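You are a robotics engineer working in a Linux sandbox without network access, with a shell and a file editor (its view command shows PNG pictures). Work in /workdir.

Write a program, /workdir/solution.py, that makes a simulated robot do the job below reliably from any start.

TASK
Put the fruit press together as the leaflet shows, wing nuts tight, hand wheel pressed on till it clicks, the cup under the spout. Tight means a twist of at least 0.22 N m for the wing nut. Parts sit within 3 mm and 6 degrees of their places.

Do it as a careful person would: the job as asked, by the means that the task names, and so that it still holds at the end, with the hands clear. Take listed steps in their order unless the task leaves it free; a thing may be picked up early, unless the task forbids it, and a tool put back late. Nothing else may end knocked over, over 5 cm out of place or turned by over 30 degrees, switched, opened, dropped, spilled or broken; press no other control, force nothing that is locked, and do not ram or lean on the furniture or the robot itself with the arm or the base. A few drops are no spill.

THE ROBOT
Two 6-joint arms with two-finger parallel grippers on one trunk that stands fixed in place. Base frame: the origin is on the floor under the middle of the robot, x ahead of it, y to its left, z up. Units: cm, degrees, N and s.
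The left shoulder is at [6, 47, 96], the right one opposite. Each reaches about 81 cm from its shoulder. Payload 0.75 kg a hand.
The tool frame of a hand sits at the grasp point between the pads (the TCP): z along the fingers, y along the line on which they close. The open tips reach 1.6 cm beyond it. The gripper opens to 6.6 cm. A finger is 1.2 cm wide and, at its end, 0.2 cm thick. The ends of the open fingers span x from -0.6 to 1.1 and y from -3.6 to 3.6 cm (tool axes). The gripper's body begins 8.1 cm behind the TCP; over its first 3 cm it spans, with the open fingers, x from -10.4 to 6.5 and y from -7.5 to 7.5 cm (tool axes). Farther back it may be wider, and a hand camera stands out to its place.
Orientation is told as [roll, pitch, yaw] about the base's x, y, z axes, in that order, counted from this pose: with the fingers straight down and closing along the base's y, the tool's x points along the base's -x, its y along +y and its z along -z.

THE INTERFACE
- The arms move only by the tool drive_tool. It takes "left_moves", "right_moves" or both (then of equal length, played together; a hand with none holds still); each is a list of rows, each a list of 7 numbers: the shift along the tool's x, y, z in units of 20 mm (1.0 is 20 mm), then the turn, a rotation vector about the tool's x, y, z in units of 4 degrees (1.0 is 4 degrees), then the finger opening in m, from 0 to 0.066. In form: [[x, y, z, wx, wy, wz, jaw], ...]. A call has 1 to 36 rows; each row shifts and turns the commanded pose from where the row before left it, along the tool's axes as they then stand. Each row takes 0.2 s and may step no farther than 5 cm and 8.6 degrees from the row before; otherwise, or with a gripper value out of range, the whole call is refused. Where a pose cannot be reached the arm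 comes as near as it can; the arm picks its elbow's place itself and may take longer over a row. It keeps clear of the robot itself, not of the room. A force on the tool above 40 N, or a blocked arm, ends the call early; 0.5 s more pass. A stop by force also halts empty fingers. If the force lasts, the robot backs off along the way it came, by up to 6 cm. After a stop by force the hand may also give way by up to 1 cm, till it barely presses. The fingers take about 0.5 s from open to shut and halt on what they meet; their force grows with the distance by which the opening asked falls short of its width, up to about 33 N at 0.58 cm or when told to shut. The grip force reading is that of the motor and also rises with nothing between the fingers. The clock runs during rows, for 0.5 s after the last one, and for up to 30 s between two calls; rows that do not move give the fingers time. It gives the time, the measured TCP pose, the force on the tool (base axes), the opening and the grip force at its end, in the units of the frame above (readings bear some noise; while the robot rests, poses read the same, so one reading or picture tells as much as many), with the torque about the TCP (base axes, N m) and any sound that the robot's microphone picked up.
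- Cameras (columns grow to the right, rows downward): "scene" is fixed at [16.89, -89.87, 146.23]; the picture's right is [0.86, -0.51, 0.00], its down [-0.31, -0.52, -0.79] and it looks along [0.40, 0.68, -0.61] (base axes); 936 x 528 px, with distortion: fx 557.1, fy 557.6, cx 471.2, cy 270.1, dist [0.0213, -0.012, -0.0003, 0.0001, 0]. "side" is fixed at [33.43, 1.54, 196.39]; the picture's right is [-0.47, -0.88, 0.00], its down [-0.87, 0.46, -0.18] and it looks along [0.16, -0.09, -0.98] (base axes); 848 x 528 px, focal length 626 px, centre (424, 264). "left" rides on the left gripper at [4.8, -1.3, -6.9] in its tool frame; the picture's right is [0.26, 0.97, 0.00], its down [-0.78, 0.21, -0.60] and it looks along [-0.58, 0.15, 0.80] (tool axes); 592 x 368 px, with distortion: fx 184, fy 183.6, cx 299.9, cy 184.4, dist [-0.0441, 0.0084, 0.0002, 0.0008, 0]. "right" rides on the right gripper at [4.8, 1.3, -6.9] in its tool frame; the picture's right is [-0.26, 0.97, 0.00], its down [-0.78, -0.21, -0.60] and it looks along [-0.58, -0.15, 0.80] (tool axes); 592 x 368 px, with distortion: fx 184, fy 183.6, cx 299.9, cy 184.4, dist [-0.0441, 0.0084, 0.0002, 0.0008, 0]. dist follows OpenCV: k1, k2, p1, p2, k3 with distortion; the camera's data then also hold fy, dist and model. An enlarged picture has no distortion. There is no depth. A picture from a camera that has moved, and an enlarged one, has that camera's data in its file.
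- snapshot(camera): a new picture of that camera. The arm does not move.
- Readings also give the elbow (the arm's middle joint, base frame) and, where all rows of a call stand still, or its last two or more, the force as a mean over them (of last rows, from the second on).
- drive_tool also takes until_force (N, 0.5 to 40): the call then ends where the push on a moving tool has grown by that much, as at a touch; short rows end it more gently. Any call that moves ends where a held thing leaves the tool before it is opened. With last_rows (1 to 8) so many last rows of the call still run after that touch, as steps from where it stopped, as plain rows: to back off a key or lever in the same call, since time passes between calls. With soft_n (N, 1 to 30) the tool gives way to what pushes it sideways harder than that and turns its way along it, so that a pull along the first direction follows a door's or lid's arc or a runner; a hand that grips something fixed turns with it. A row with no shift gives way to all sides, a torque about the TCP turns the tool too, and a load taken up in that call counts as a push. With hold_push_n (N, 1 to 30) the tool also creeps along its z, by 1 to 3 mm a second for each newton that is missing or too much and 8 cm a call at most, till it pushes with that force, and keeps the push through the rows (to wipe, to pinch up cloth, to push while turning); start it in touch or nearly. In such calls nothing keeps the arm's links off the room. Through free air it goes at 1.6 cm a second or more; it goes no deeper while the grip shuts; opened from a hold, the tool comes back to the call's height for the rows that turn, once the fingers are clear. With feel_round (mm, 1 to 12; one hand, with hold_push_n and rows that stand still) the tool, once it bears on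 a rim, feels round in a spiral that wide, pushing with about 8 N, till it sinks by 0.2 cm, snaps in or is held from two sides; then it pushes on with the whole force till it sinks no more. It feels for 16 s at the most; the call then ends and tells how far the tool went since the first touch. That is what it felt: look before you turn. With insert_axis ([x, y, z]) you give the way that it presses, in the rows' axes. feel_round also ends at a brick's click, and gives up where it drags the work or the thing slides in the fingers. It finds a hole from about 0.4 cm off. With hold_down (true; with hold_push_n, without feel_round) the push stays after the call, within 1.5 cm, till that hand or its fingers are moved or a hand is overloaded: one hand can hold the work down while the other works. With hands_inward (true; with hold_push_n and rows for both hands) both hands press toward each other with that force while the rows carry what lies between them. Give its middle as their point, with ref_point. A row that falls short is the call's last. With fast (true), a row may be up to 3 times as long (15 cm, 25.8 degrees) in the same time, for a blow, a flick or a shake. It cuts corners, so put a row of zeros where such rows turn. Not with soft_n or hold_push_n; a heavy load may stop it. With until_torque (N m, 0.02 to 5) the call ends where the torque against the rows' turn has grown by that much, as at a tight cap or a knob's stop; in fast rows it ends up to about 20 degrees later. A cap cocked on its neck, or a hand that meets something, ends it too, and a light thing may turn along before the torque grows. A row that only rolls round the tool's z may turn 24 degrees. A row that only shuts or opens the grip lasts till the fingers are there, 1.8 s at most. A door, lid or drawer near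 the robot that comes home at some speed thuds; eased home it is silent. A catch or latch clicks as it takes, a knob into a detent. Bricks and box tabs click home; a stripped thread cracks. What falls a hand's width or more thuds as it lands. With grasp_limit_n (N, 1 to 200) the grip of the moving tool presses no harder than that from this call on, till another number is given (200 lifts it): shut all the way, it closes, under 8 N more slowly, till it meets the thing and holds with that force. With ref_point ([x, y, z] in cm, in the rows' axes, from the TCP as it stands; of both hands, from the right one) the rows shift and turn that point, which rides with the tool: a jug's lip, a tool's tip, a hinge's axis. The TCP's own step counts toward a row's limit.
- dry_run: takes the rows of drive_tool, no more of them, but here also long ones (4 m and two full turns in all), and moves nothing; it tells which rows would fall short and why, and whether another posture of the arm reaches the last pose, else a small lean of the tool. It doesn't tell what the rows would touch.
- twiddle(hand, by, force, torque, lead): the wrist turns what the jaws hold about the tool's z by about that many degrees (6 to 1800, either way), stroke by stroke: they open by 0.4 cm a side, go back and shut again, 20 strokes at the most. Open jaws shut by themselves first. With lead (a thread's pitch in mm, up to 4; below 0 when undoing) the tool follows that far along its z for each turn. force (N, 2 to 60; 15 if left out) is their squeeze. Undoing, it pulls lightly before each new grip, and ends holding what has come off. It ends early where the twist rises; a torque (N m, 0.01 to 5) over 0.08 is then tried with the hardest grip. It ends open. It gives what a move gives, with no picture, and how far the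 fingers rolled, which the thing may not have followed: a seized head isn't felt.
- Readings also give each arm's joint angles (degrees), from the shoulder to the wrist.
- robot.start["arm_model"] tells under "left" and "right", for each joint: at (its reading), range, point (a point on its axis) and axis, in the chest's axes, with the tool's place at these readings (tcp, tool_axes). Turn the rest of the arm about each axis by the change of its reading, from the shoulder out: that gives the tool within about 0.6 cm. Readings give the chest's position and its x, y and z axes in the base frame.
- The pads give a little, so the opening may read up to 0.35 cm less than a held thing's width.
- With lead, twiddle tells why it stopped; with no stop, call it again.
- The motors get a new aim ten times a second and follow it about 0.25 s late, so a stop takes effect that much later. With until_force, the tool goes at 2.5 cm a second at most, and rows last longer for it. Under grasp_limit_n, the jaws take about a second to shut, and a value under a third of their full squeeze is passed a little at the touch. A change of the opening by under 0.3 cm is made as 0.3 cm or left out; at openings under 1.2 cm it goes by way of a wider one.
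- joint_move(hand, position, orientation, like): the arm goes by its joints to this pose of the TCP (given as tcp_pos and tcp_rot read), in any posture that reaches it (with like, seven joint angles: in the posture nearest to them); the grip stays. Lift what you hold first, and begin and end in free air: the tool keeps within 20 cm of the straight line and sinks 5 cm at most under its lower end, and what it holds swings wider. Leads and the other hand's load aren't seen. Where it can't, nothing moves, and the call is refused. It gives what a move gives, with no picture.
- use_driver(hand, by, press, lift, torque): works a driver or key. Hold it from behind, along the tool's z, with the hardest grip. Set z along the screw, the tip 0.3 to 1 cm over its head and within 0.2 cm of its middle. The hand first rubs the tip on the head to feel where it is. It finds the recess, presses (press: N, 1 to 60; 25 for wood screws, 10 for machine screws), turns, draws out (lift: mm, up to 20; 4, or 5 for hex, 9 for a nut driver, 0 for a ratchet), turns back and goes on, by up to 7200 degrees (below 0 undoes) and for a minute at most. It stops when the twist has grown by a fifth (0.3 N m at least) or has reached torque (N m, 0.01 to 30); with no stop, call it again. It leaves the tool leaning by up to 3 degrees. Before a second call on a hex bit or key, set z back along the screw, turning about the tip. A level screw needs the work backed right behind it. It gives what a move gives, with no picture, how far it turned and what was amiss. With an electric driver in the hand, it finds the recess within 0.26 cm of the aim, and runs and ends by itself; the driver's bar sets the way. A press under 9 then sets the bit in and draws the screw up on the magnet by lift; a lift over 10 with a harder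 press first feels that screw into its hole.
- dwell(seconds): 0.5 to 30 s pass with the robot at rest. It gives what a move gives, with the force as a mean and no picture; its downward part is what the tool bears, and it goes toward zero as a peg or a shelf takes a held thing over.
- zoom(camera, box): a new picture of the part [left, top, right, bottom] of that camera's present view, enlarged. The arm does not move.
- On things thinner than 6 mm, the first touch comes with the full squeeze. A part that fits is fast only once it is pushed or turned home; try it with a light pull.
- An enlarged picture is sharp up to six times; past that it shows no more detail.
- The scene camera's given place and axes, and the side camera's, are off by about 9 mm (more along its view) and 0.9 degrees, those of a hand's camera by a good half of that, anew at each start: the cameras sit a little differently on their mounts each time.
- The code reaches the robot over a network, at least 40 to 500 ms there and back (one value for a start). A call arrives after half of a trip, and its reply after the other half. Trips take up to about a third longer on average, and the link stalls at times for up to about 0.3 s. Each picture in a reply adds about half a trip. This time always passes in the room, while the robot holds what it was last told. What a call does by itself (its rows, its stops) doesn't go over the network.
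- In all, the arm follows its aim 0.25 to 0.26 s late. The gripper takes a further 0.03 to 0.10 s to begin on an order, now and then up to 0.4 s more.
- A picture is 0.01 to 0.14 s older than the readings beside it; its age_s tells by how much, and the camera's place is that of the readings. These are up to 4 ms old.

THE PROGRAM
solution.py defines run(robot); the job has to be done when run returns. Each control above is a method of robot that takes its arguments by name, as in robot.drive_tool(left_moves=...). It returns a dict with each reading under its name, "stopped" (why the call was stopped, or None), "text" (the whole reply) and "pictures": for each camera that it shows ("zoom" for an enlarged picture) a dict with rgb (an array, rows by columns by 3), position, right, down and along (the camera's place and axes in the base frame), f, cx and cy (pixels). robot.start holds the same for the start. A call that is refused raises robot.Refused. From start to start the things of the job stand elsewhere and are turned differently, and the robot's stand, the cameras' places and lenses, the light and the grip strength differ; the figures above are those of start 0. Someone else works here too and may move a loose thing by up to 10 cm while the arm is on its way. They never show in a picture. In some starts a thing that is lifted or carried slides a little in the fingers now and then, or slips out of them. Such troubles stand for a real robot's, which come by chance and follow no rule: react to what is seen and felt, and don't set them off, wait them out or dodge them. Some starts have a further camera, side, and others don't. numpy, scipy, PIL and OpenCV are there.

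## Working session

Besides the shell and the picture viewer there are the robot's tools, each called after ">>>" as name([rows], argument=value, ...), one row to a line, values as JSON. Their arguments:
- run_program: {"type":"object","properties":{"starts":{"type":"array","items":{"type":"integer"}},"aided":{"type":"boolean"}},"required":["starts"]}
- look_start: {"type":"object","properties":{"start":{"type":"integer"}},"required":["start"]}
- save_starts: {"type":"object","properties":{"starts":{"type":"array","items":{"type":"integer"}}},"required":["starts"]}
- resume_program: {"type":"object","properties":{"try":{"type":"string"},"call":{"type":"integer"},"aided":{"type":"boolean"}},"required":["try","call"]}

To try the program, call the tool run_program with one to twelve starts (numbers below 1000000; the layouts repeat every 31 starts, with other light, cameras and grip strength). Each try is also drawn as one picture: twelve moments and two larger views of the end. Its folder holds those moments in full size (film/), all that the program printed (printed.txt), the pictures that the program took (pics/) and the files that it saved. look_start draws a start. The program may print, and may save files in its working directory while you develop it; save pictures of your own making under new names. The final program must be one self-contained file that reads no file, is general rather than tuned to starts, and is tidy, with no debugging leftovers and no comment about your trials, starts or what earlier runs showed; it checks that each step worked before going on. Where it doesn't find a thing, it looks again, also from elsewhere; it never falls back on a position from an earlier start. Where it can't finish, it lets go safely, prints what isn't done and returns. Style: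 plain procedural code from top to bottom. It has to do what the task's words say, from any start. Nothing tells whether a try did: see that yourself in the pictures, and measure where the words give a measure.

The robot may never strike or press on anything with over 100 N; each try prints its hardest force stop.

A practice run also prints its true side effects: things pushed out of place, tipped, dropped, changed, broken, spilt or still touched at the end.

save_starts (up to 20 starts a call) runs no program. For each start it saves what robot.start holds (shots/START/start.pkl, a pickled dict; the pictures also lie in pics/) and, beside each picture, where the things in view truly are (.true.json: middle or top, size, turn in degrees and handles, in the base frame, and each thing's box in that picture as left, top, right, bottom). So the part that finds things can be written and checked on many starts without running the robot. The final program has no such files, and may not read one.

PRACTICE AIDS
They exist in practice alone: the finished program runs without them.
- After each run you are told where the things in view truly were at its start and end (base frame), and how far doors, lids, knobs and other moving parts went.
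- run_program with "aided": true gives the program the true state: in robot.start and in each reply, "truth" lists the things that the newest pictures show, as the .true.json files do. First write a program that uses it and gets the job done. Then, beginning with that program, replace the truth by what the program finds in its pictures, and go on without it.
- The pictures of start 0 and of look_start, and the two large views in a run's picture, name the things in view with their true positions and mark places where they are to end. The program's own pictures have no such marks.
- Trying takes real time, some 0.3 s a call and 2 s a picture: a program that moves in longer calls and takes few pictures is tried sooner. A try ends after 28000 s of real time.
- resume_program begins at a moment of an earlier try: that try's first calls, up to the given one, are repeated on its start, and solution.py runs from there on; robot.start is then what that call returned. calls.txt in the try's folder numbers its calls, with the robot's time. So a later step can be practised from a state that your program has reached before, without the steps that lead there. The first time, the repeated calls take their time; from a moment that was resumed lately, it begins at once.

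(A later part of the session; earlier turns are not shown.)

>>> run_program(starts=[0], aided=true)

```text
start 0: the program crashed; ended at 31 s after 32 calls; force stops 0; side effects: none; picture: runs/004_start0/film.png
truly, at the start (base frame, cm): oak stave middle [60.4, 29.7, 79.3], turned -106.0 degrees; oak stave middle [58.9, 24.7, 79.3], turned -106.0 degrees; oak stave middle [57.5, 19.7, 79.3], turned -106.0 degrees; oak stave middle [56.0, 14.7, 79.3], turned -106.0 degrees; oak stave middle [54.5, 9.8, 79.3], turned -106.0 degrees; oak stave middle [56.0, -29.6, 79.3], turned -90.0 degrees; oak stave middle [56.0, -34.8, 79.3], turned -90.0 degrees; oak stave middle [56.0, -40.0, 79.3], turned -90.0 degrees; oak stave middle [56.0, -45.2, 79.3], turned -90.0 degrees; oak stave middle [56.0, -50.4, 79.3], turned -90.0 degrees; post sleeve middle [46.7, 27.0, 77.0], turned 155.0 degrees; post sleeve middle [39.0, -11.0, 77.0], turned 52.0 degrees; strainer disc middle [41.0, 35.9, 75.5], turned 27.0 degrees; basket hoop middle [76.9, -40.5, 74.7], turned 85.0 degrees; press yoke middle [72.1, 25.0, 79.3], turned 94.0 degrees; enamel juice cup middle [41.2, 4.8, 75.9], turned -101.0 degrees
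truly, at the end (base frame, cm): oak stave middle [60.4, 29.7, 79.3], turned -106.0 degrees; oak stave middle [58.9, 24.7, 79.3], turned -106.0 degrees; oak stave middle [57.5, 19.7, 79.3], turned -106.0 degrees; oak stave middle [56.0, 14.7, 79.3], turned -106.0 degrees; oak stave middle [54.5, 9.8, 79.3], turned -106.0 degrees; oak stave middle [56.0, -29.6, 79.3], turned -90.0 degrees; oak stave middle [56.0, -34.8, 79.3], turned -90.0 degrees; oak stave middle [56.0, -40.0, 79.3], turned -90.0 degrees; oak stave middle [56.0, -45.2, 79.3], turned -90.0 degrees; oak stave middle [56.0, -50.4, 79.3], turned -90.0 degrees; post sleeve middle [46.7, 27.0, 77.0], turned 155.0 degrees; post sleeve middle [39.0, -11.0, 77.0], turned 52.0 degrees; strainer disc middle [41.0, 35.9, 75.5], turned 27.0 degrees; basket hoop middle [76.9, -40.5, 74.7], turned 85.0 degrees; press yoke middle [72.1, 25.0, 79.3], turned 94.0 degrees; enamel juice cup middle [41.2, 4.8, 75.9], turned -101.0 degrees
0.16, 106.99] [-0.7, 0.7, 0.2] [-1.5, -2.7, -0.8] 6.6 None
real 1.30 [] 11.8 [42.26, -10.09, 106.93] [-0.6, 0.6, 0.2] [2.1, 1.3, 2.0] 6.6 None
real 0.72 [] 12.7 [42.22, -10.13, 106.89] [-0.8, 0.8, 0.2] [-3.5, -3.7, -1.4] 6.6 None
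real 0.73 [] 13.5 [42.21, -10.12, 106.9] [-0.8, 0.7, 0.2] [-3.6, -4.5, -0.7] 6.6 None
real 0.70 [] 14.4 [42.21, -10.12, 106.9] [-0.7, 0.7, 0.2] [-3.3, -5.0, -1.1] 6.6 None
real 0.78 [] 15.4 [42.29, -10.04, 106.54] [-0.9, 0.9, 0.2] [3.5, 3.0, 0.8] 6.6 None
real 0.72 [] 16.2 [42.33, -9.98, 106.17] [-1.2, 1.1, 0.2] [1.4, 1.9, -0.6] 6.6 None
real 1.05 [] 17.1 [42.34, -9.98, 105.87] [-1.4, 1.3, 0.2] [7.2, 7.2, 2.4] 6.6 None
real 0.66 [] 17.9 [42.23, -10.07, 105.85] [-1.4, 1.3, 0.2] [7.5, 8.0, 3.7] 6.6 None
real 0.61 [] 18.8 [42.21, -10.15, 105.84] [-1.3, 1.3, 0.3] [8.1, 8.4, 3.7] 6.6 None
real 0.77 [] 19.8 [42.21, -10.26, 105.84] [-1.4, 1.3, 0.3] [8.5, 9.8, 4.5] 6.6 None
real 0.75 [] 20.7 [42.24, -10.3, 105.88] [-1.3, 1.3, 0.3] [7.4, 7.6, 2.8] 6.6 None
real 0.73 [] 21.6 [42.24, -10.34, 105.9] [-1.4, 1.4, 0.3] [5.1, 6.3, 1.7] 6.6 None
real 1.01 [] 22.5 [42.21, -10.4, 106.01] [-1.3, 1.3, 0.3] [9.1, 9.1, 4.0] 6.6 None
real 0.65 [] 23.3 [42.11, -10.5, 106.08] [-1.6, 1.6, 0.3] [-1.9, -2.2, -3.8] 6.6 None
real 0.72 [] 24.2 [42.07, -10.55, 106.89] [-1.0, 1.0, 0.3] [-6.4, -5.7, -4.6] 6.6 None
real 0.73 [] 25.1 [42.01, -10.61, 107.28] [-0.8, 0.8, 0.3] [-7.4, -6.2, -4.4] 6.6 None
real 0.73 [] 25.9 [41.98, -10.65, 107.45] [-0.8, 0.8, 0.3] [-5.9, -7.0, -3.2] 6.6 None
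real 0.73 [] 26.8 [41.99, -10.66, 107.49] [-0.8, 0.8, 0.3] [-4.6, -5.2, -3.1] 6.6 None
real 1.11 [] 27.8 [41.98, -10.66, 107.72] [-0.7, 0.7, 0.3] [-5.4, -5.1, -3.1] 6.6 None
real 2.02 [] 30.4 [42.0, -10.67, 107.75] [-0.7, 0.7, 0.3] [-4.4, -3.7, -2.6] 6.6 None
Traceback (most recent call last):
  File "solution.py", line 17, in run
    t0=time.time(); r=robot.snapshot(camera='right'); show(r,t0); print(r['text'])
                                                      ~~~~^^^^^^
  File "solution.py", line 5, in show
    print('real %.2f'%(time.time()-t0), list(r['pictures'].keys()), r['t'], r['right_tcp_pos'], r['right_tcp_rot'], r['right_ft_force'], r['right_finger_gap'], r['stopped'])
                                                                    ~^^^^^
KeyError: 't'
```

```bash
cd /workdir; grep -v "^left_\|^chest\|^right_j\|^right_e" runs/002_start0/printed.txt | cut -c1-700; ls runs/002_start0/pics | grep png | tr '\n' ' '
```

```text
grep: runs/002_start0/printed.txt: No such file or directory
ls: cannot access 'runs/002_start0/pics': No such file or directory
```

```bash
cd /workdir; ls runs; grep -v "^left_\|^chest\|^right_j\|^right_e" runs/004_start0/printed.txt | cut -c1-300 | head -50; ls runs/004_start0/pics | grep png | tr '\n' ' '
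```

```text
001_start0
004_start0
/workdir/runs/004_start0 2
real 0.76 [] 0.9 [27.0, -10.31, 107.2] [-0.9, 0.5, 0.4] [1.2, 1.4, 1.4] 6.6 None
t: 0.9
right_tcp_pos: [27.0, -10.31, 107.2]
right_tcp_rot: [-0.9, 0.5, 0.4]
right_ft_force: [1.2, 1.4, 1.4]
right_mean force: [1.09, 2.01, 0.84]
right_ft_torque: [-0.07, 0.05, 0.0]
right_finger_gap: 6.6
right_finger_force: 0.1
right joints allow a turn about the tool's z of: [110.0, -230.0]
real 1.87 [] 3.1 [42.07, -10.27, 107.12] [-0.8, 0.7, 0.1] [-4.6, -3.0, -1.9] 6.6 None
t: 3.1
right_tcp_pos: [42.07, -10.27, 107.12]
right_tcp_rot: [-0.8, 0.7, 0.1]
right_ft_force: [-4.6, -3.0, -1.9]
right_ft_torque: [-0.03, 0.01, -0.12]
right_finger_gap: 6.6
right_finger_force: 0.1
right hand out of reach, approached as far as the arm can: row 8 (row 8: the arm is stretched; short by 0.7 cm and 0.0 degrees)
right joints allow a turn about the tool's z of: [130.0, -220.0]
real 0.73 [] 4.0 [42.07, -10.24, 107.07] [-0.8, 0.8, 0.2] [-5.6, -4.4, -2.5] 6.6 None
real 0.71 [] 4.9 [42.07, -10.24, 107.08] [-0.8, 0.7, 0.2] [-6.1, -4.8, -2.3] 6.6 None
real 0.72 [] 5.7 [42.08, -10.23, 107.08] [-0.8, 0.7, 0.2] [-4.5, -4.2, -2.5] 6.6 None
real 1.41 [] 6.6 [42.08, -10.23, 107.09] [-0.8, 0.7, 0.2] [-4.2, -4.7, -2.1] 6.6 None
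real 0.73 [] 7.5 [42.09, -10.23, 107.09] [-0.7, 0.7, 0.2] [-3.8, -3.3, -2.1] 6.6 None
real 0.76 [] 8.3 [42.09, -10.23, 107.09] [-0.7, 0.7, 0.2] [-3.0, -4.9, -0.9] 6.6 None
real 0.76 [] 9.2 [42.2, -10.17, 106.99] [-0.8, 0.7, 0.2] [-4.3, -4.7, -2.2] 6.6 None
real 0.75 [] 10.1 [42.2, -10.17, 106.99] [-0.7, 0.7, 0.2] [-3.4, -4.8, -1.4] 6.6 None
real 0.72 [] 11.0 [42.21, -10.16, 106.99] [-0.7, 0.7, 0.2] [-1.5, -2.7, -0.8] 6.6 None
real 1.30 [] 11.8 [42.26, -10.09, 106.93] [-0.6, 0.6, 0.2] [2.1, 1.3, 2.0] 6.6 None
real 0.72 [] 12.7 [42.22, -10.13, 106.89] [-0.8, 0.8, 0.2] [-3.5, -3.7, -1.4] 6.6 None
real 0.73 [] 13.5 [42.21, -10.12, 106.9] [-0.8, 0.7, 0.2] [-3.6, -4.5, -0.7] 6.6 None
real 0.70 [] 14.4 [42.21, -10.12, 106.9] [-0.7, 0.7, 0.2] [-3.3, -5.0, -1.1] 6.6 None
real 0.78 [] 15.4 [42.29, -10.04, 106.54] [-0.9, 0.9, 0.2] [3.5, 3.0, 0.8] 6.6 None
real 0.72 [] 16.2 [42.33, -9.98, 106.17] [-1.2, 1.1, 0.2] [1.4, 1.9, -0.6] 6.6 None
real 1.05 [] 17.1 [42.34, -9.98, 105.87] [-1.4, 1.3, 0.2] [7.2, 7.2, 2.4] 6.6 None
real 0.66 [] 17.9 [42.23, -10.07, 105.85] [-1.4, 1.3, 0.2] [7.5, 8.0, 3.7] 6.6 None
real 0.61 [] 18.8 [42.21, -10.15, 105.84] [-1.3, 1.3, 0.3] [8.1, 8.4, 3.7] 6.6 None
real 0.77 [] 19.8 [42.21, -10.26, 105.84] [-1.4, 1.3, 0.3] [8.5, 9.8, 4.5] 6.6 None
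real 0.75 [] 20.7 [42.24, -10.3, 105.88] [-1.3, 1.3, 0.3] [7.4, 7.6, 2.8] 6.6 None
real 0.73 [] 21.6 [42.24, -10.34, 105.9] [-1.4, 1.4, 0.3] [5.1, 6.3, 1.7] 6.6 None
real 1.01 [] 22.5 [42.21, -10.4, 106.01] [-1.3, 1.3, 0.3] [9.1, 9.1, 4.0] 6.6 None
real 0.65 [] 23.3 [42.11, -10.5, 106.08] [-1.6, 1.6, 0.3] [-1.9, -2.2, -3.8] 6.6 None
real 0.72 [] 24.2 [42.07, -10.55, 106.89] [-1.0, 1.0, 0.3] [-6.4, -5.7, -4.6] 6.6 None
real 0.73 [] 25.1 [42.01, -10.61, 107.28] [-0.8, 0.8, 0.3] [-7.4, -6.2, -4.4] 6.6 None
real 0.73 [] 25.9 [41.98, -10.65, 107.45] [-0.8, 0.8, 0.3] [-5.9, -7.0, -3.2] 6.6 None
real 0.73 [] 26.8 [41.99, -10.66, 107.49] [-0.8, 0.8, 0.3] [-4.6, -5.2, -3.1] 6.6 None
real 1.11 [] 27.8 [41.98, -10.66, 107.72] [-0.7, 0.7, 0.3] [-5.4, -5.1, -3.1] 6.6 None
real 2.02 [] 30.4 [42.0, -10.67, 107.75] [-0.7, 0.7, 0.3] [-4.4, -3.7, -2.6] 6.6 None
000_left.png 000_right.png 000_scene.png 000_side.png 037_right.png 
```

```bash
cd /workdir; cat > ortho.py <<'EOF'
import pickle,numpy as np,cv2,sys
def proj(p,X):
    d=X-np.array(p['position']); z=d@np.array(p['along']); x=d@np.array(p['right'])/z; y=d@np.array(p['down'])/z
    if 'dist' in p:
        k1,k2,p1,p2,k3=p['dist']; r2=x*x+y*y; g=1+k1*r2+k2*r2*r2+k3*r2**3
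        x,y=x*g+2*p1*x*y+p2*(r2+2*x*x), y*g+p1*(r2+2*y*y)+2*p2*x*y
    return np.stack([p['cx']+p['f']*x,p['cy']+p.get('fy',p['f'])*y],-1)
def ortho(p,z=76,res=0.25):
    xs=np.arange(95,20,-res); ys=np.arange(70,-70,-res)
    X,Y=np.meshgrid(xs,ys,indexing='ij')
    uv=proj(p,np.stack([X,Y,X*0+z],-1)).astype(np.float32)
    return cv2.remap(p['rgb'],uv[...,0],uv[...,1],cv2.INTER_LINEAR)
if __name__=='__main__':
  tiles=[]
  for s in range(31):
    st=pickle.load(open(f'shots/{s}/start.pkl','rb'))
    im=ortho(st['pictures']['side'],78).copy()
    for sy in (47,-47):
        for r,c in((60,(0,255,0)),(70,(255,255,0)),(78,(255,0,0))):
            cv2.circle(im,(int((70-sy)*4),int((95-6)*4)),r*4,c,1)
    cv2.putText(im,str(s),(5,20),0,0.7,(255,0,255),2)
    tiles.append(im)
  tiles+= [tiles[0]*0]*5
  for k in range(3):
    M=np.vstack([np.hstack(tiles[k*12+r*3:k*12+r*3+3]) for r in range(4)])
    cv2.imwrite(f'/tmp/o{k}.png',M[...,::-1])
EOF
python3 ortho.py
```

```text
(no output)
```

View /tmp/o0.png

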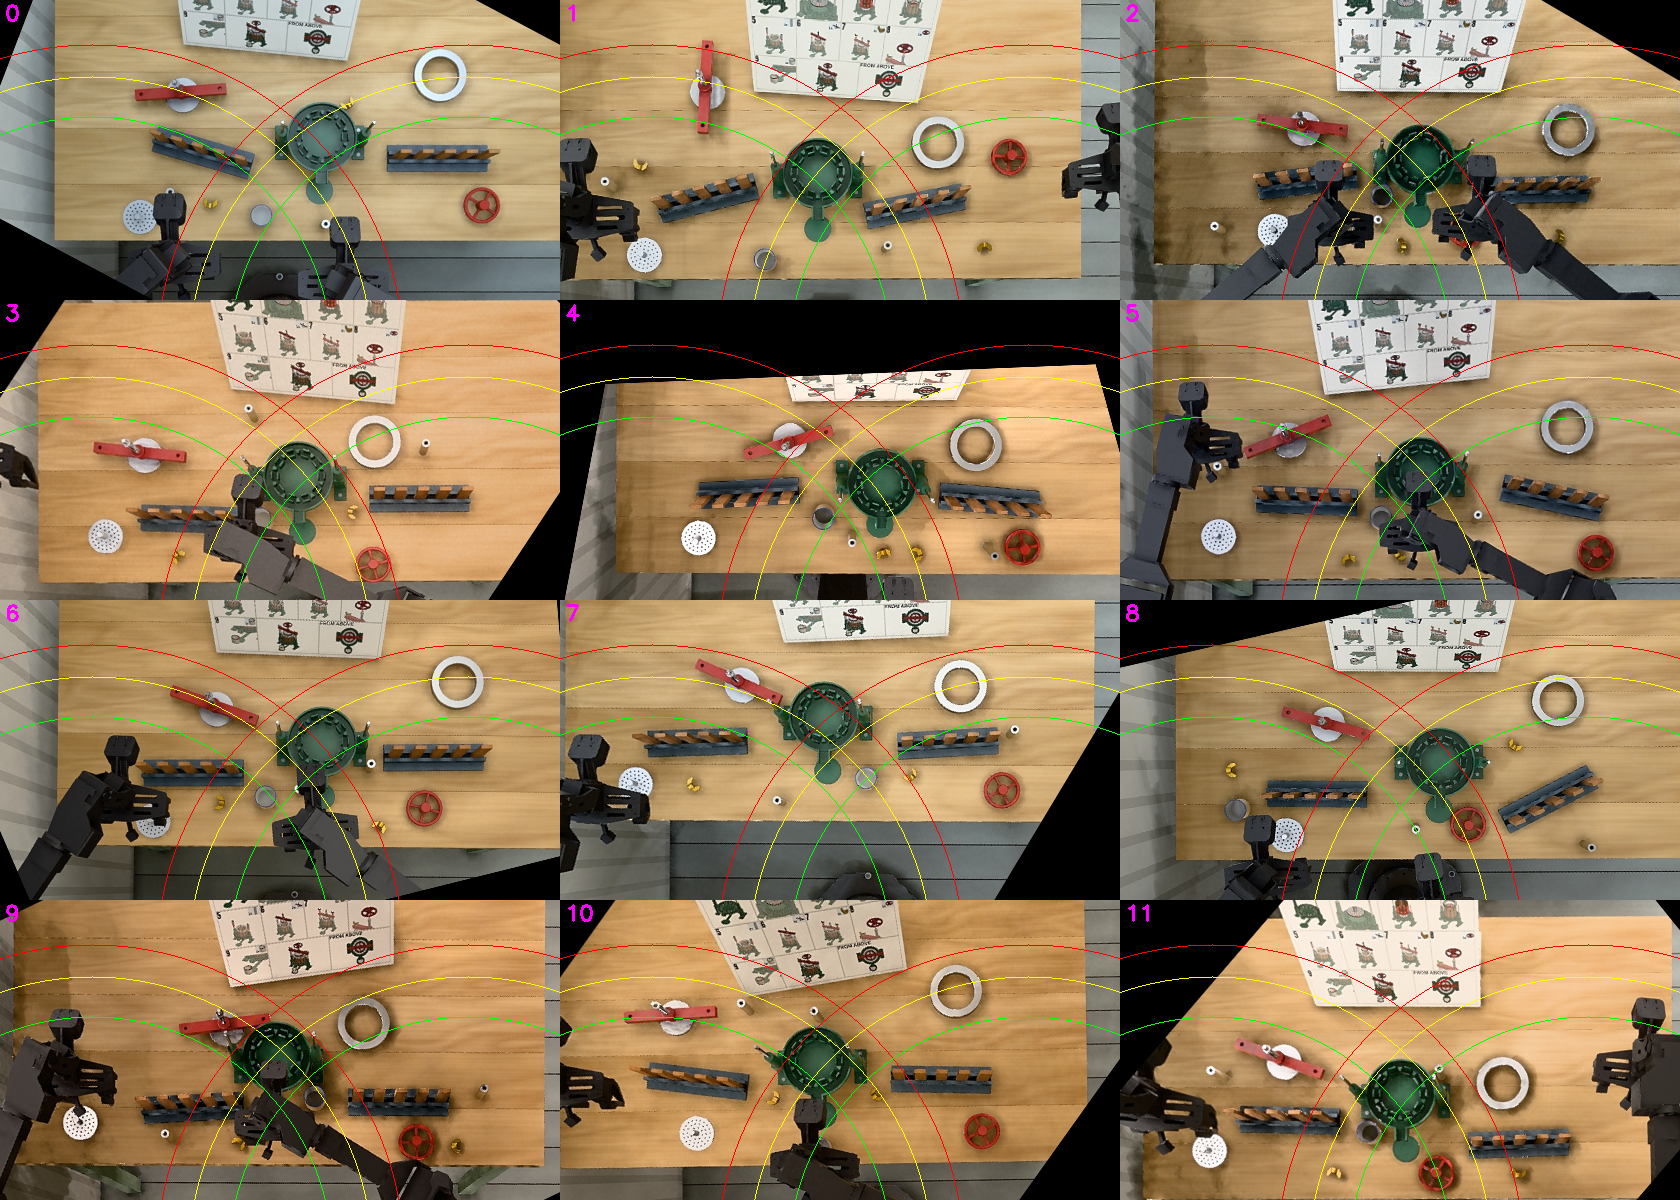

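View /tmp/o1.png

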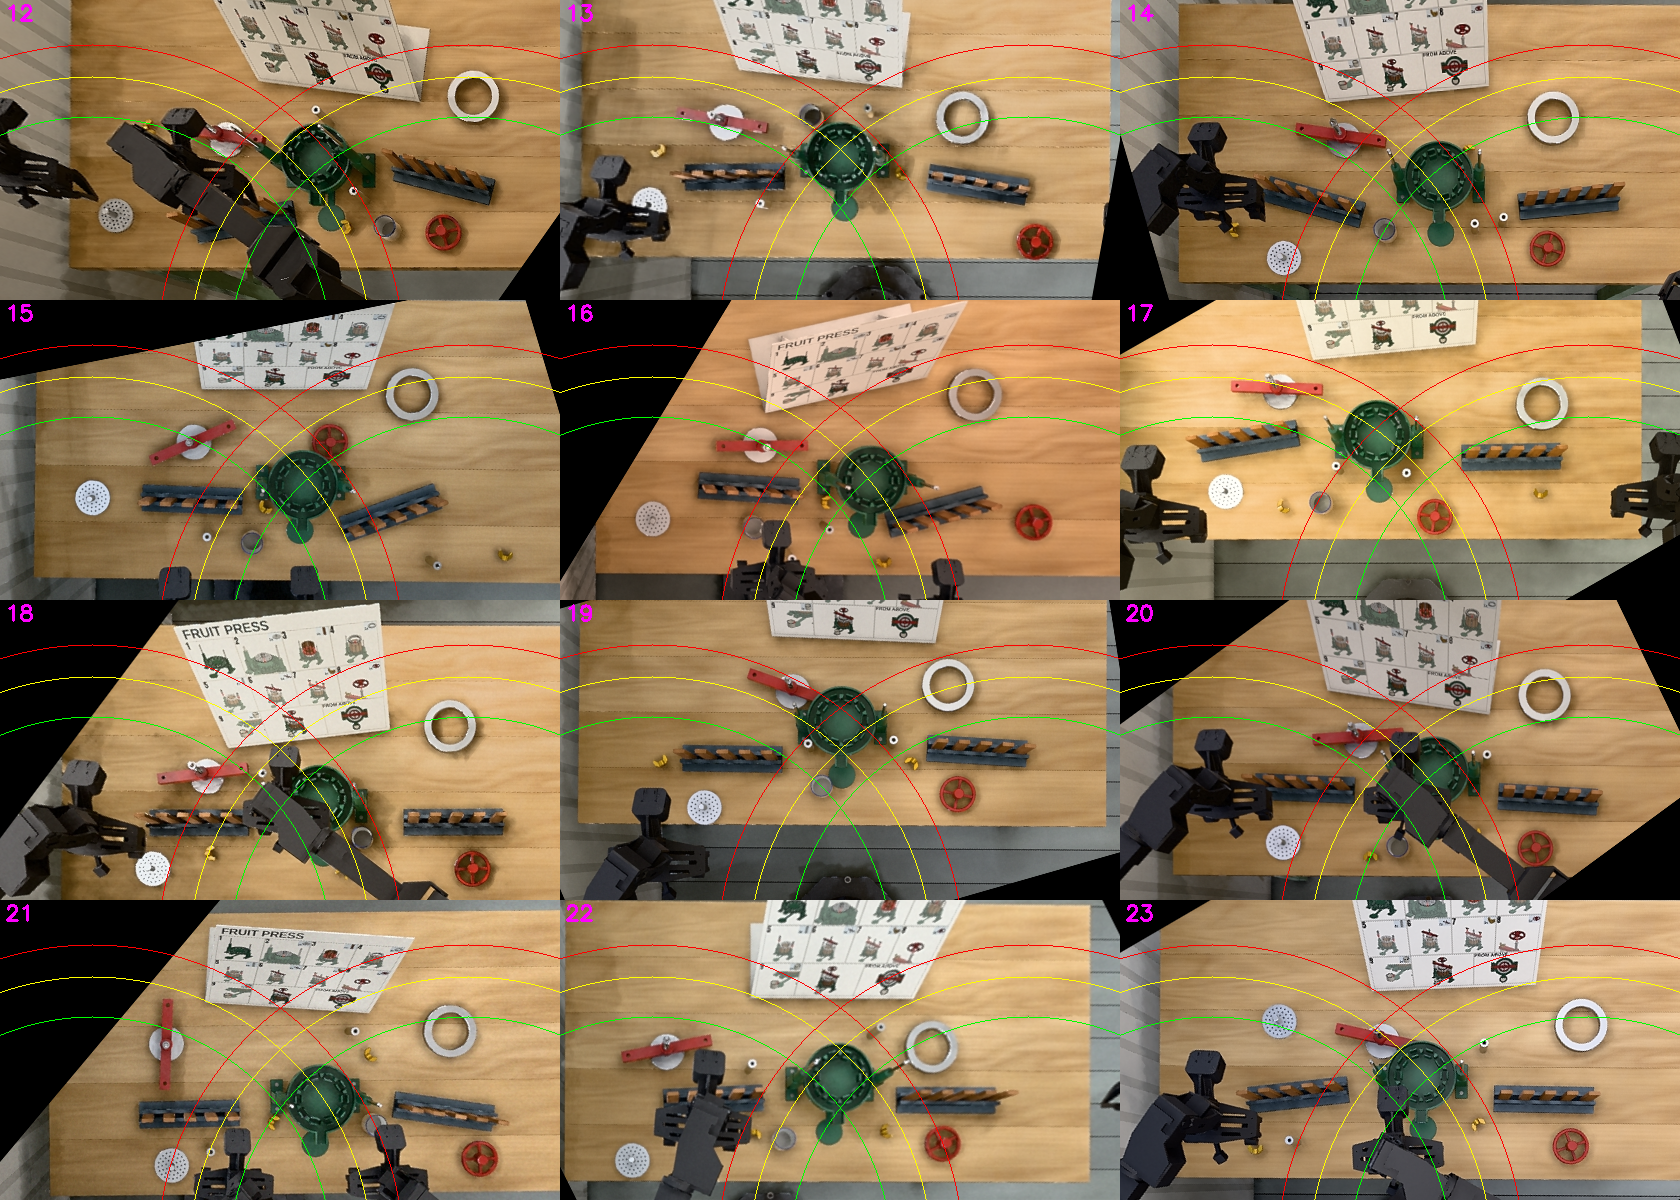

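View /tmp/o2.png

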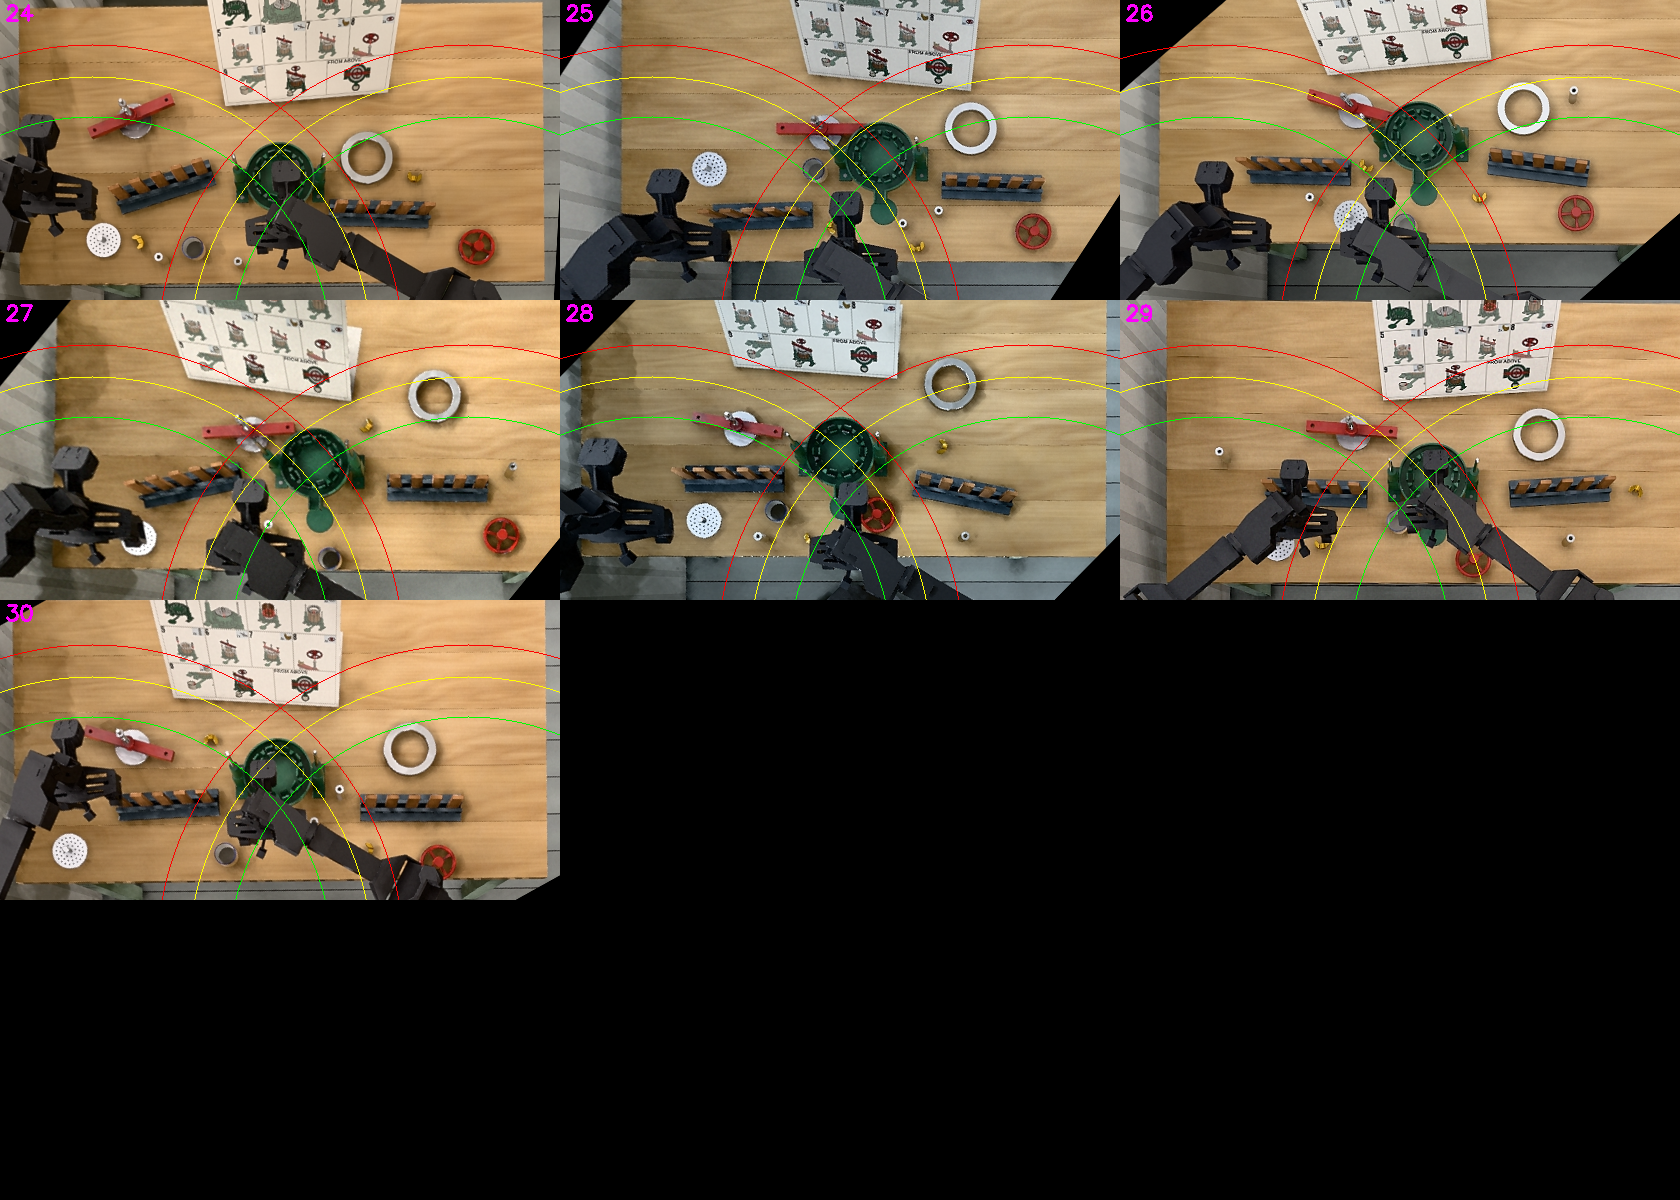

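```bash
mkdir -p /workdir/dev; cd /workdir; cat > dev/kin.py <<'EOF'
import numpy as np
from scipy.spatial.transform import Rotation
L1,L2,L3,BEND=30.6,30.0,20.0,11.3
SH={'left':np.array([6.,47,96]),'right':np.array([6.,-47,96])}
SG={'left':-1.,'right':1.}
DOWN=np.diag([-1.,1,-1])
def rx(a): a=np.radians(a);c,s=np.cos(a),np.sin(a);return np.array([[1,0,0],[0,c,-s],[0,s,c]])
def ry(a): a=np.radians(a);c,s=np.cos(a),np.sin(a);return np.array([[c,0,s],[0,1,0],[-s,0,c]])
def rz(a): a=np.radians(a);c,s=np.cos(a),np.sin(a);return np.array([[c,-s,0],[s,c,0],[0,0,1]])
def pose(R=np.eye(3),p=(0,0,0)):
    T=np.eye(4);T[:3,:3]=R;T[:3,3]=p;return T
def inv(T): return pose(T[:3,:3].T,-T[:3,:3].T@T[:3,3])
def rv(R): return np.degrees(Rotation.from_matrix(R).as_rotvec())
def rot(v): return Rotation.from_rotvec(np.radians(v)).as_matrix()
def read(r,h):
    a=r[h+'_tcp_rot'];return pose(rz(a[2])@ry(a[1])@rx(a[0])@DOWN,r[h+'_tcp_pos'])
def joints(r,h): return np.array(r[h+'_joint angles'])[[0,1,3,4,5,6]]
def fk(h,q):
    s=SG[h];A=rz(s*q[0]);z=np.array([0,0,1.])
    e=SH[h]+A@ry(q[1]+BEND)@z*L1;F=A@ry(q[1]+q[2]);w=e+F@z*L2
    R=F@rz(s*q[3])@ry(q[4])@rz(s*q[5])
    return pose(R,w+R[:,2]*L3)
def ik(h,T):
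    s=SG[h];w=T[:3,3]-T[:3,2]*L3-SH[h];d=np.linalg.norm(w)
    if d>L1+L2-0.01: return []
    az=np.degrees(np.arctan2(w[1],w[0]));el=np.degrees(np.arctan2(np.hypot(w[0],w[1]),w[2]))
    a=np.degrees(np.arccos((L1*L1+d*d-L2*L2)/(2*L1*d)));b=np.degrees(np.arccos((L2*L2+d*d-L1*L1)/(2*L2*d)))
    q1=el-a-BEND;q2=el+b-q1
    W=(rz(az)@ry(el+b)).T@T[:3,:3]
    out=[]
    for f in (1,-1):
        q4=f*np.degrees(np.arccos(np.clip(W[2,2],-1,1)))
        q3=np.degrees(np.arctan2(f*W[1,2],f*W[0,2]));q5=np.degrees(np.arctan2(f*W[2,1],-f*W[2,0]))
        out.append(np.array([s*az,q1,q2,s*q3,q4,s*q5]))
    return out
def tool(p,az,tilt,roll=0):
    return pose(rz(az)@ry(180-tilt)@rz(roll),p)
def rows_between(Ts,jaw):
    rows=[]
    for A,B in zip(Ts[:-1],Ts[1:]):
        D=inv(A)@B;rows.append(list(D[:3,3]/2)+list(rv(D[:3,:3])/4)+[jaw])
    return rows
def jmove(robot,r,h,T,jaw=0.066,q1=None):
    q0=joints(r,h)
    if q1 is None: q1=min(ik(h,T),key=lambda q:np.abs(q-q0).sum()+1000*(np.abs(q).max()>175))
    n=2
    while True:
        Ts=[fk(h,q0+(q1-q0)*t) for t in np.linspace(0,1,n)]
        rows=np.array(rows_between(Ts,jaw))
        if np.linalg.norm(rows[:,:3],axis=1).max()<1.8 and np.linalg.norm(rows[:,3:6],axis=1).max()<1.8: break
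        n+=1
    for i in range(0,len(rows),36):
        r=robot.drive_tool(**{h+'_moves':rows[i:i+36].tolist()})
    return r
EOF
cat > solution.py <<'EOF'
import sys; sys.path.insert(0,'/workdir/dev')
from kin import *
def run(robot):
    r=robot.start
    for h in ('left','right'):
        print(np.round(inv(fk(h,joints(r,h)))@read(r,h),3), ik(h,read(r,h))[0].round(1), joints(r,h))
    h='right'
    def show(tag,r,T):
        M=read(r,h)
        print(tag,r['t'],'dp',np.round((M[:3,3]-T[:3,3])*10,1),'dr',np.round(rv(M[:3,:3]@T[:3,:3].T),1),'F',r['right_ft_force'],r.get('right_joint angles'),r['stopped'])
    r=robot.drive_tool(right_moves=[[0,0,0,0,0,0,.066]]); print(r.keys())
    r=robot.dwell(seconds=0.5); print(r.keys())
    T=tool([52,-14,99],36,45)
    r=jmove(robot,robot.start,h,T); show('arr',r,T)
    for i in range(2): r=robot.drive_tool(right_moves=[[0,0,0,0,0,0,.066]]); show('zero',r,T)
    r=robot.dwell(seconds=3); show('dwell',r,T)
    for d in ([.1,0,0],[-.1,0,0],[0,.1,0],[0,-.1,0],[0,0,.1],[0,0,-.1]):
        for i in range(6):
            r=robot.drive_tool(right_moves=[list(T[:3,:3].T@d/2)+[0,0,0,.066]]); show(str(d),r,T)
    for d in ([0,0,3],[0,0,-3],[0,0,3],[0,0,-3],[0,3,0],[0,-3,0],[3,0,0],[-3,0,0]):
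        r=robot.drive_tool(right_moves=[list(T[:3,:3].T@d/2/3)+[0,0,0,.066]]*3); show(str(d),r,T)
EOF
```

```text
(no output)
```

>>> run_program(starts=[0], aided=true)

```text
start 0: the program ran to its end; ended at 52 s after 50 calls; force stops 0; side effects: none; picture: runs/005_start0/film.png
truly, at the start (base frame, cm): oak stave middle [60.4, 29.7, 79.3], turned -106.0 degrees; oak stave middle [58.9, 24.7, 79.3], turned -106.0 degrees; oak stave middle [57.5, 19.7, 79.3], turned -106.0 degrees; oak stave middle [56.0, 14.7, 79.3], turned -106.0 degrees; oak stave middle [54.5, 9.8, 79.3], turned -106.0 degrees; oak stave middle [56.0, -29.6, 79.3], turned -90.0 degrees; oak stave middle [56.0, -34.8, 79.3], turned -90.0 degrees; oak stave middle [56.0, -40.0, 79.3], turned -90.0 degrees; oak stave middle [56.0, -45.2, 79.3], turned -90.0 degrees; oak stave middle [56.0, -50.4, 79.3], turned -90.0 degrees; post sleeve middle [46.7, 27.0, 77.0], turned 155.0 degrees; post sleeve middle [39.0, -11.0, 77.0], turned 52.0 degrees; strainer disc middle [41.0, 35.9, 75.5], turned 27.0 degrees; basket hoop middle [76.9, -40.5, 74.7], turned 85.0 degrees; press yoke middle [72.1, 25.0, 79.3], turned 94.0 degrees; enamel juice cup middle [41.2, 4.8, 75.9], turned -101.0 degrees
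truly, at the end (base frame, cm): oak stave middle [60.4, 29.7, 79.3], turned -106.0 degrees; oak stave middle [58.9, 24.7, 79.3], turned -106.0 degrees; oak stave middle [57.5, 19.7, 79.3], turned -106.0 degrees; oak stave middle [56.0, 14.7, 79.3], turned -106.0 degrees; oak stave middle [54.5, 9.8, 79.3], turned -106.0 degrees; oak stave middle [56.0, -29.6, 79.3], turned -90.0 degrees; oak stave middle [56.0, -34.8, 79.3], turned -90.0 degrees; oak stave middle [56.0, -40.0, 79.3], turned -90.0 degrees; oak stave middle [56.0, -45.2, 79.3], turned -90.0 degrees; oak stave middle [56.0, -50.4, 79.3], turned -90.0 degrees; post sleeve middle [46.7, 27.0, 77.0], turned 155.0 degrees; post sleeve middle [39.0, -11.0, 77.0], turned 52.0 degrees; strainer disc middle [41.0, 35.9, 75.5], turned 27.0 degrees; basket hoop middle [76.9, -40.5, 74.7], turned 85.0 degrees; press yoke middle [72.1, 25.0, 79.3], turned 94.0 degrees; enamel juice cup middle [41.2, 4.8, 75.9], turned -101.0 degrees
-2. ] dr [0.3 0.7 0.2] F [3.1, 3.9, 0.4] [35.7, 16.8, 0.0, 92.5, 1.9, 26.1, -1.7] None
[0, 0, 0.1] 31.8 dp [-0.6  2.2 -2.3] dr [0.3 0.7 0.1] F [1.5, 2.4, 0.5] [35.6, 16.8, 0.0, 92.6, 2.0, 26.1, -1.8] None
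[0, 0, 0.1] 32.7 dp [-1.1  1.8 -2.8] dr [0.2 0.9 0.1] F [2.6, 2.0, 0.1] [35.6, 16.8, 0.0, 92.6, 2.0, 26.3, -1.8] None
[0, 0, 0.1] 33.6 dp [-1.1  1.6 -2.7] dr [0.1 0.9 0.1] F [3.9, 2.7, -0.1] [35.6, 16.8, 0.0, 92.6, 2.0, 26.3, -1.8] None
[0, 0, 0.1] 34.4 dp [-1.5  1.2 -3.1] dr [-0.   1.1  0.1] F [2.7, 2.4, -1.0] [35.5, 16.8, 0.0, 92.6, 2.0, 26.5, -1.8] None
[0, 0, 0.1] 35.3 dp [-1.8  0.9 -3.5] dr [-0.1  1.1  0.2] F [2.4, 1.2, -3.1] [35.5, 16.8, 0.0, 92.6, 1.9, 26.6, -1.8] None
[0, 0, 0.1] 36.2 dp [-2.1  0.6 -3.7] dr [-0.2  1.3  0.3] F [0.9, 0.5, -1.9] [35.5, 16.8, 0.0, 92.6, 1.9, 26.8, -1.8] None
[0, 0, -0.1] 37.1 dp [-2.1  0.6 -3.5] dr [-0.2  1.2  0.3] F [0.5, 0.3, -1.4] [35.5, 16.8, 0.0, 92.6, 1.8, 26.8, -1.8] None
[0, 0, -0.1] 38.0 dp [-2.1  0.6 -3.4] dr [-0.2  1.2  0.3] F [1.4, 1.3, -0.7] [35.5, 16.7, 0.0, 92.6, 1.8, 26.8, -1.8] None
[0, 0, -0.1] 38.8 dp [-1.9  0.7 -3.1] dr [-0.2  1.1  0.2] F [2.1, 2.3, 0.1] [35.5, 16.7, 0.0, 92.6, 1.9, 26.8, -1.8] None
[0, 0, -0.1] 39.7 dp [-1.4  1.  -2.4] dr [-0.1  0.9  0.2] F [3.7, 3.0, -0.2] [35.5, 16.7, 0.0, 92.6, 1.9, 26.5, -1.8] None
[0, 0, -0.1] 40.6 dp [-1.2  1.1 -2.2] dr [-0.   0.9  0.1] F [3.9, 2.2, 0.9] [35.5, 16.7, 0.0, 92.7, 1.9, 26.4, -1.8] None
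[0, 0, -0.1] 41.5 dp [-1.   1.2 -2.3] dr [0.1 0.7 0.1] F [4.1, 2.8, 1.1] [35.5, 16.7, 0.0, 92.8, 1.9, 26.1, -1.8] None
[0, 0, 3] 42.7 dp [-3.3 -0.5 15.3] dr [-0.6  1.6  0.3] F [-0.2, 0.8, -2.7] [35.5, 15.6, 0.0, 90.4, 1.6, 30.9, -1.7] None
[0, 0, -3] 44.0 dp [-1.1  1.1  4.7] dr [0.6 0.1 0.2] F [0.5, 1.0, 3.0] [35.5, 16.0, 0.0, 92.7, 1.9, 26.0, -1.8] None
[0, 0, 3] 45.3 dp [-2.6  0.1 14.9] dr [-0.6  1.6  0.3] F [-0.1, -1.3, -3.0] [35.5, 15.8, 0.0, 90.1, 1.6, 30.9, -1.7] None
[0, 0, -3] 46.6 dp [-0.2  1.6  6.6] dr [0.6 0.1 0.2] F [0.8, -0.5, 2.8] [35.5, 16.1, 0.0, 92.3, 1.9, 26.4, -1.8] None
[0, 3, 0] 47.9 dp [-0.2 26.7 -1.7] dr [-0.   0.6  0.1] F [-5.3, -4.6, -2.3] [38.3, 19.5, 0.0, 88.3, -2.8, 27.7, 4.2] None
[0, -3, 0] 49.2 dp [-0.5  3.4 -8.4] dr [-0.2  1.2  0.2] F [4.9, 5.3, 0.3] [35.7, 17.6, 0.0, 92.4, 1.6, 26.1, -1.4] None
[3, 0, 0] 50.5 dp [25.3  0.4 -3.9] dr [0.3 0.8 0.1] F [-5.9, -3.8, -1.4] [33.5, 20.7, 0.0, 86.9, 4.9, 28.1, -5.8] None
[-3, 0, 0] 51.9 dp [ 2.5  0.5 -9.7] dr [-0.3  1.1  0. ] F [6.0, 3.7, -0.9] [35.2, 17.7, 0.0, 92.4, 2.0, 26.0, -2.1] None
```

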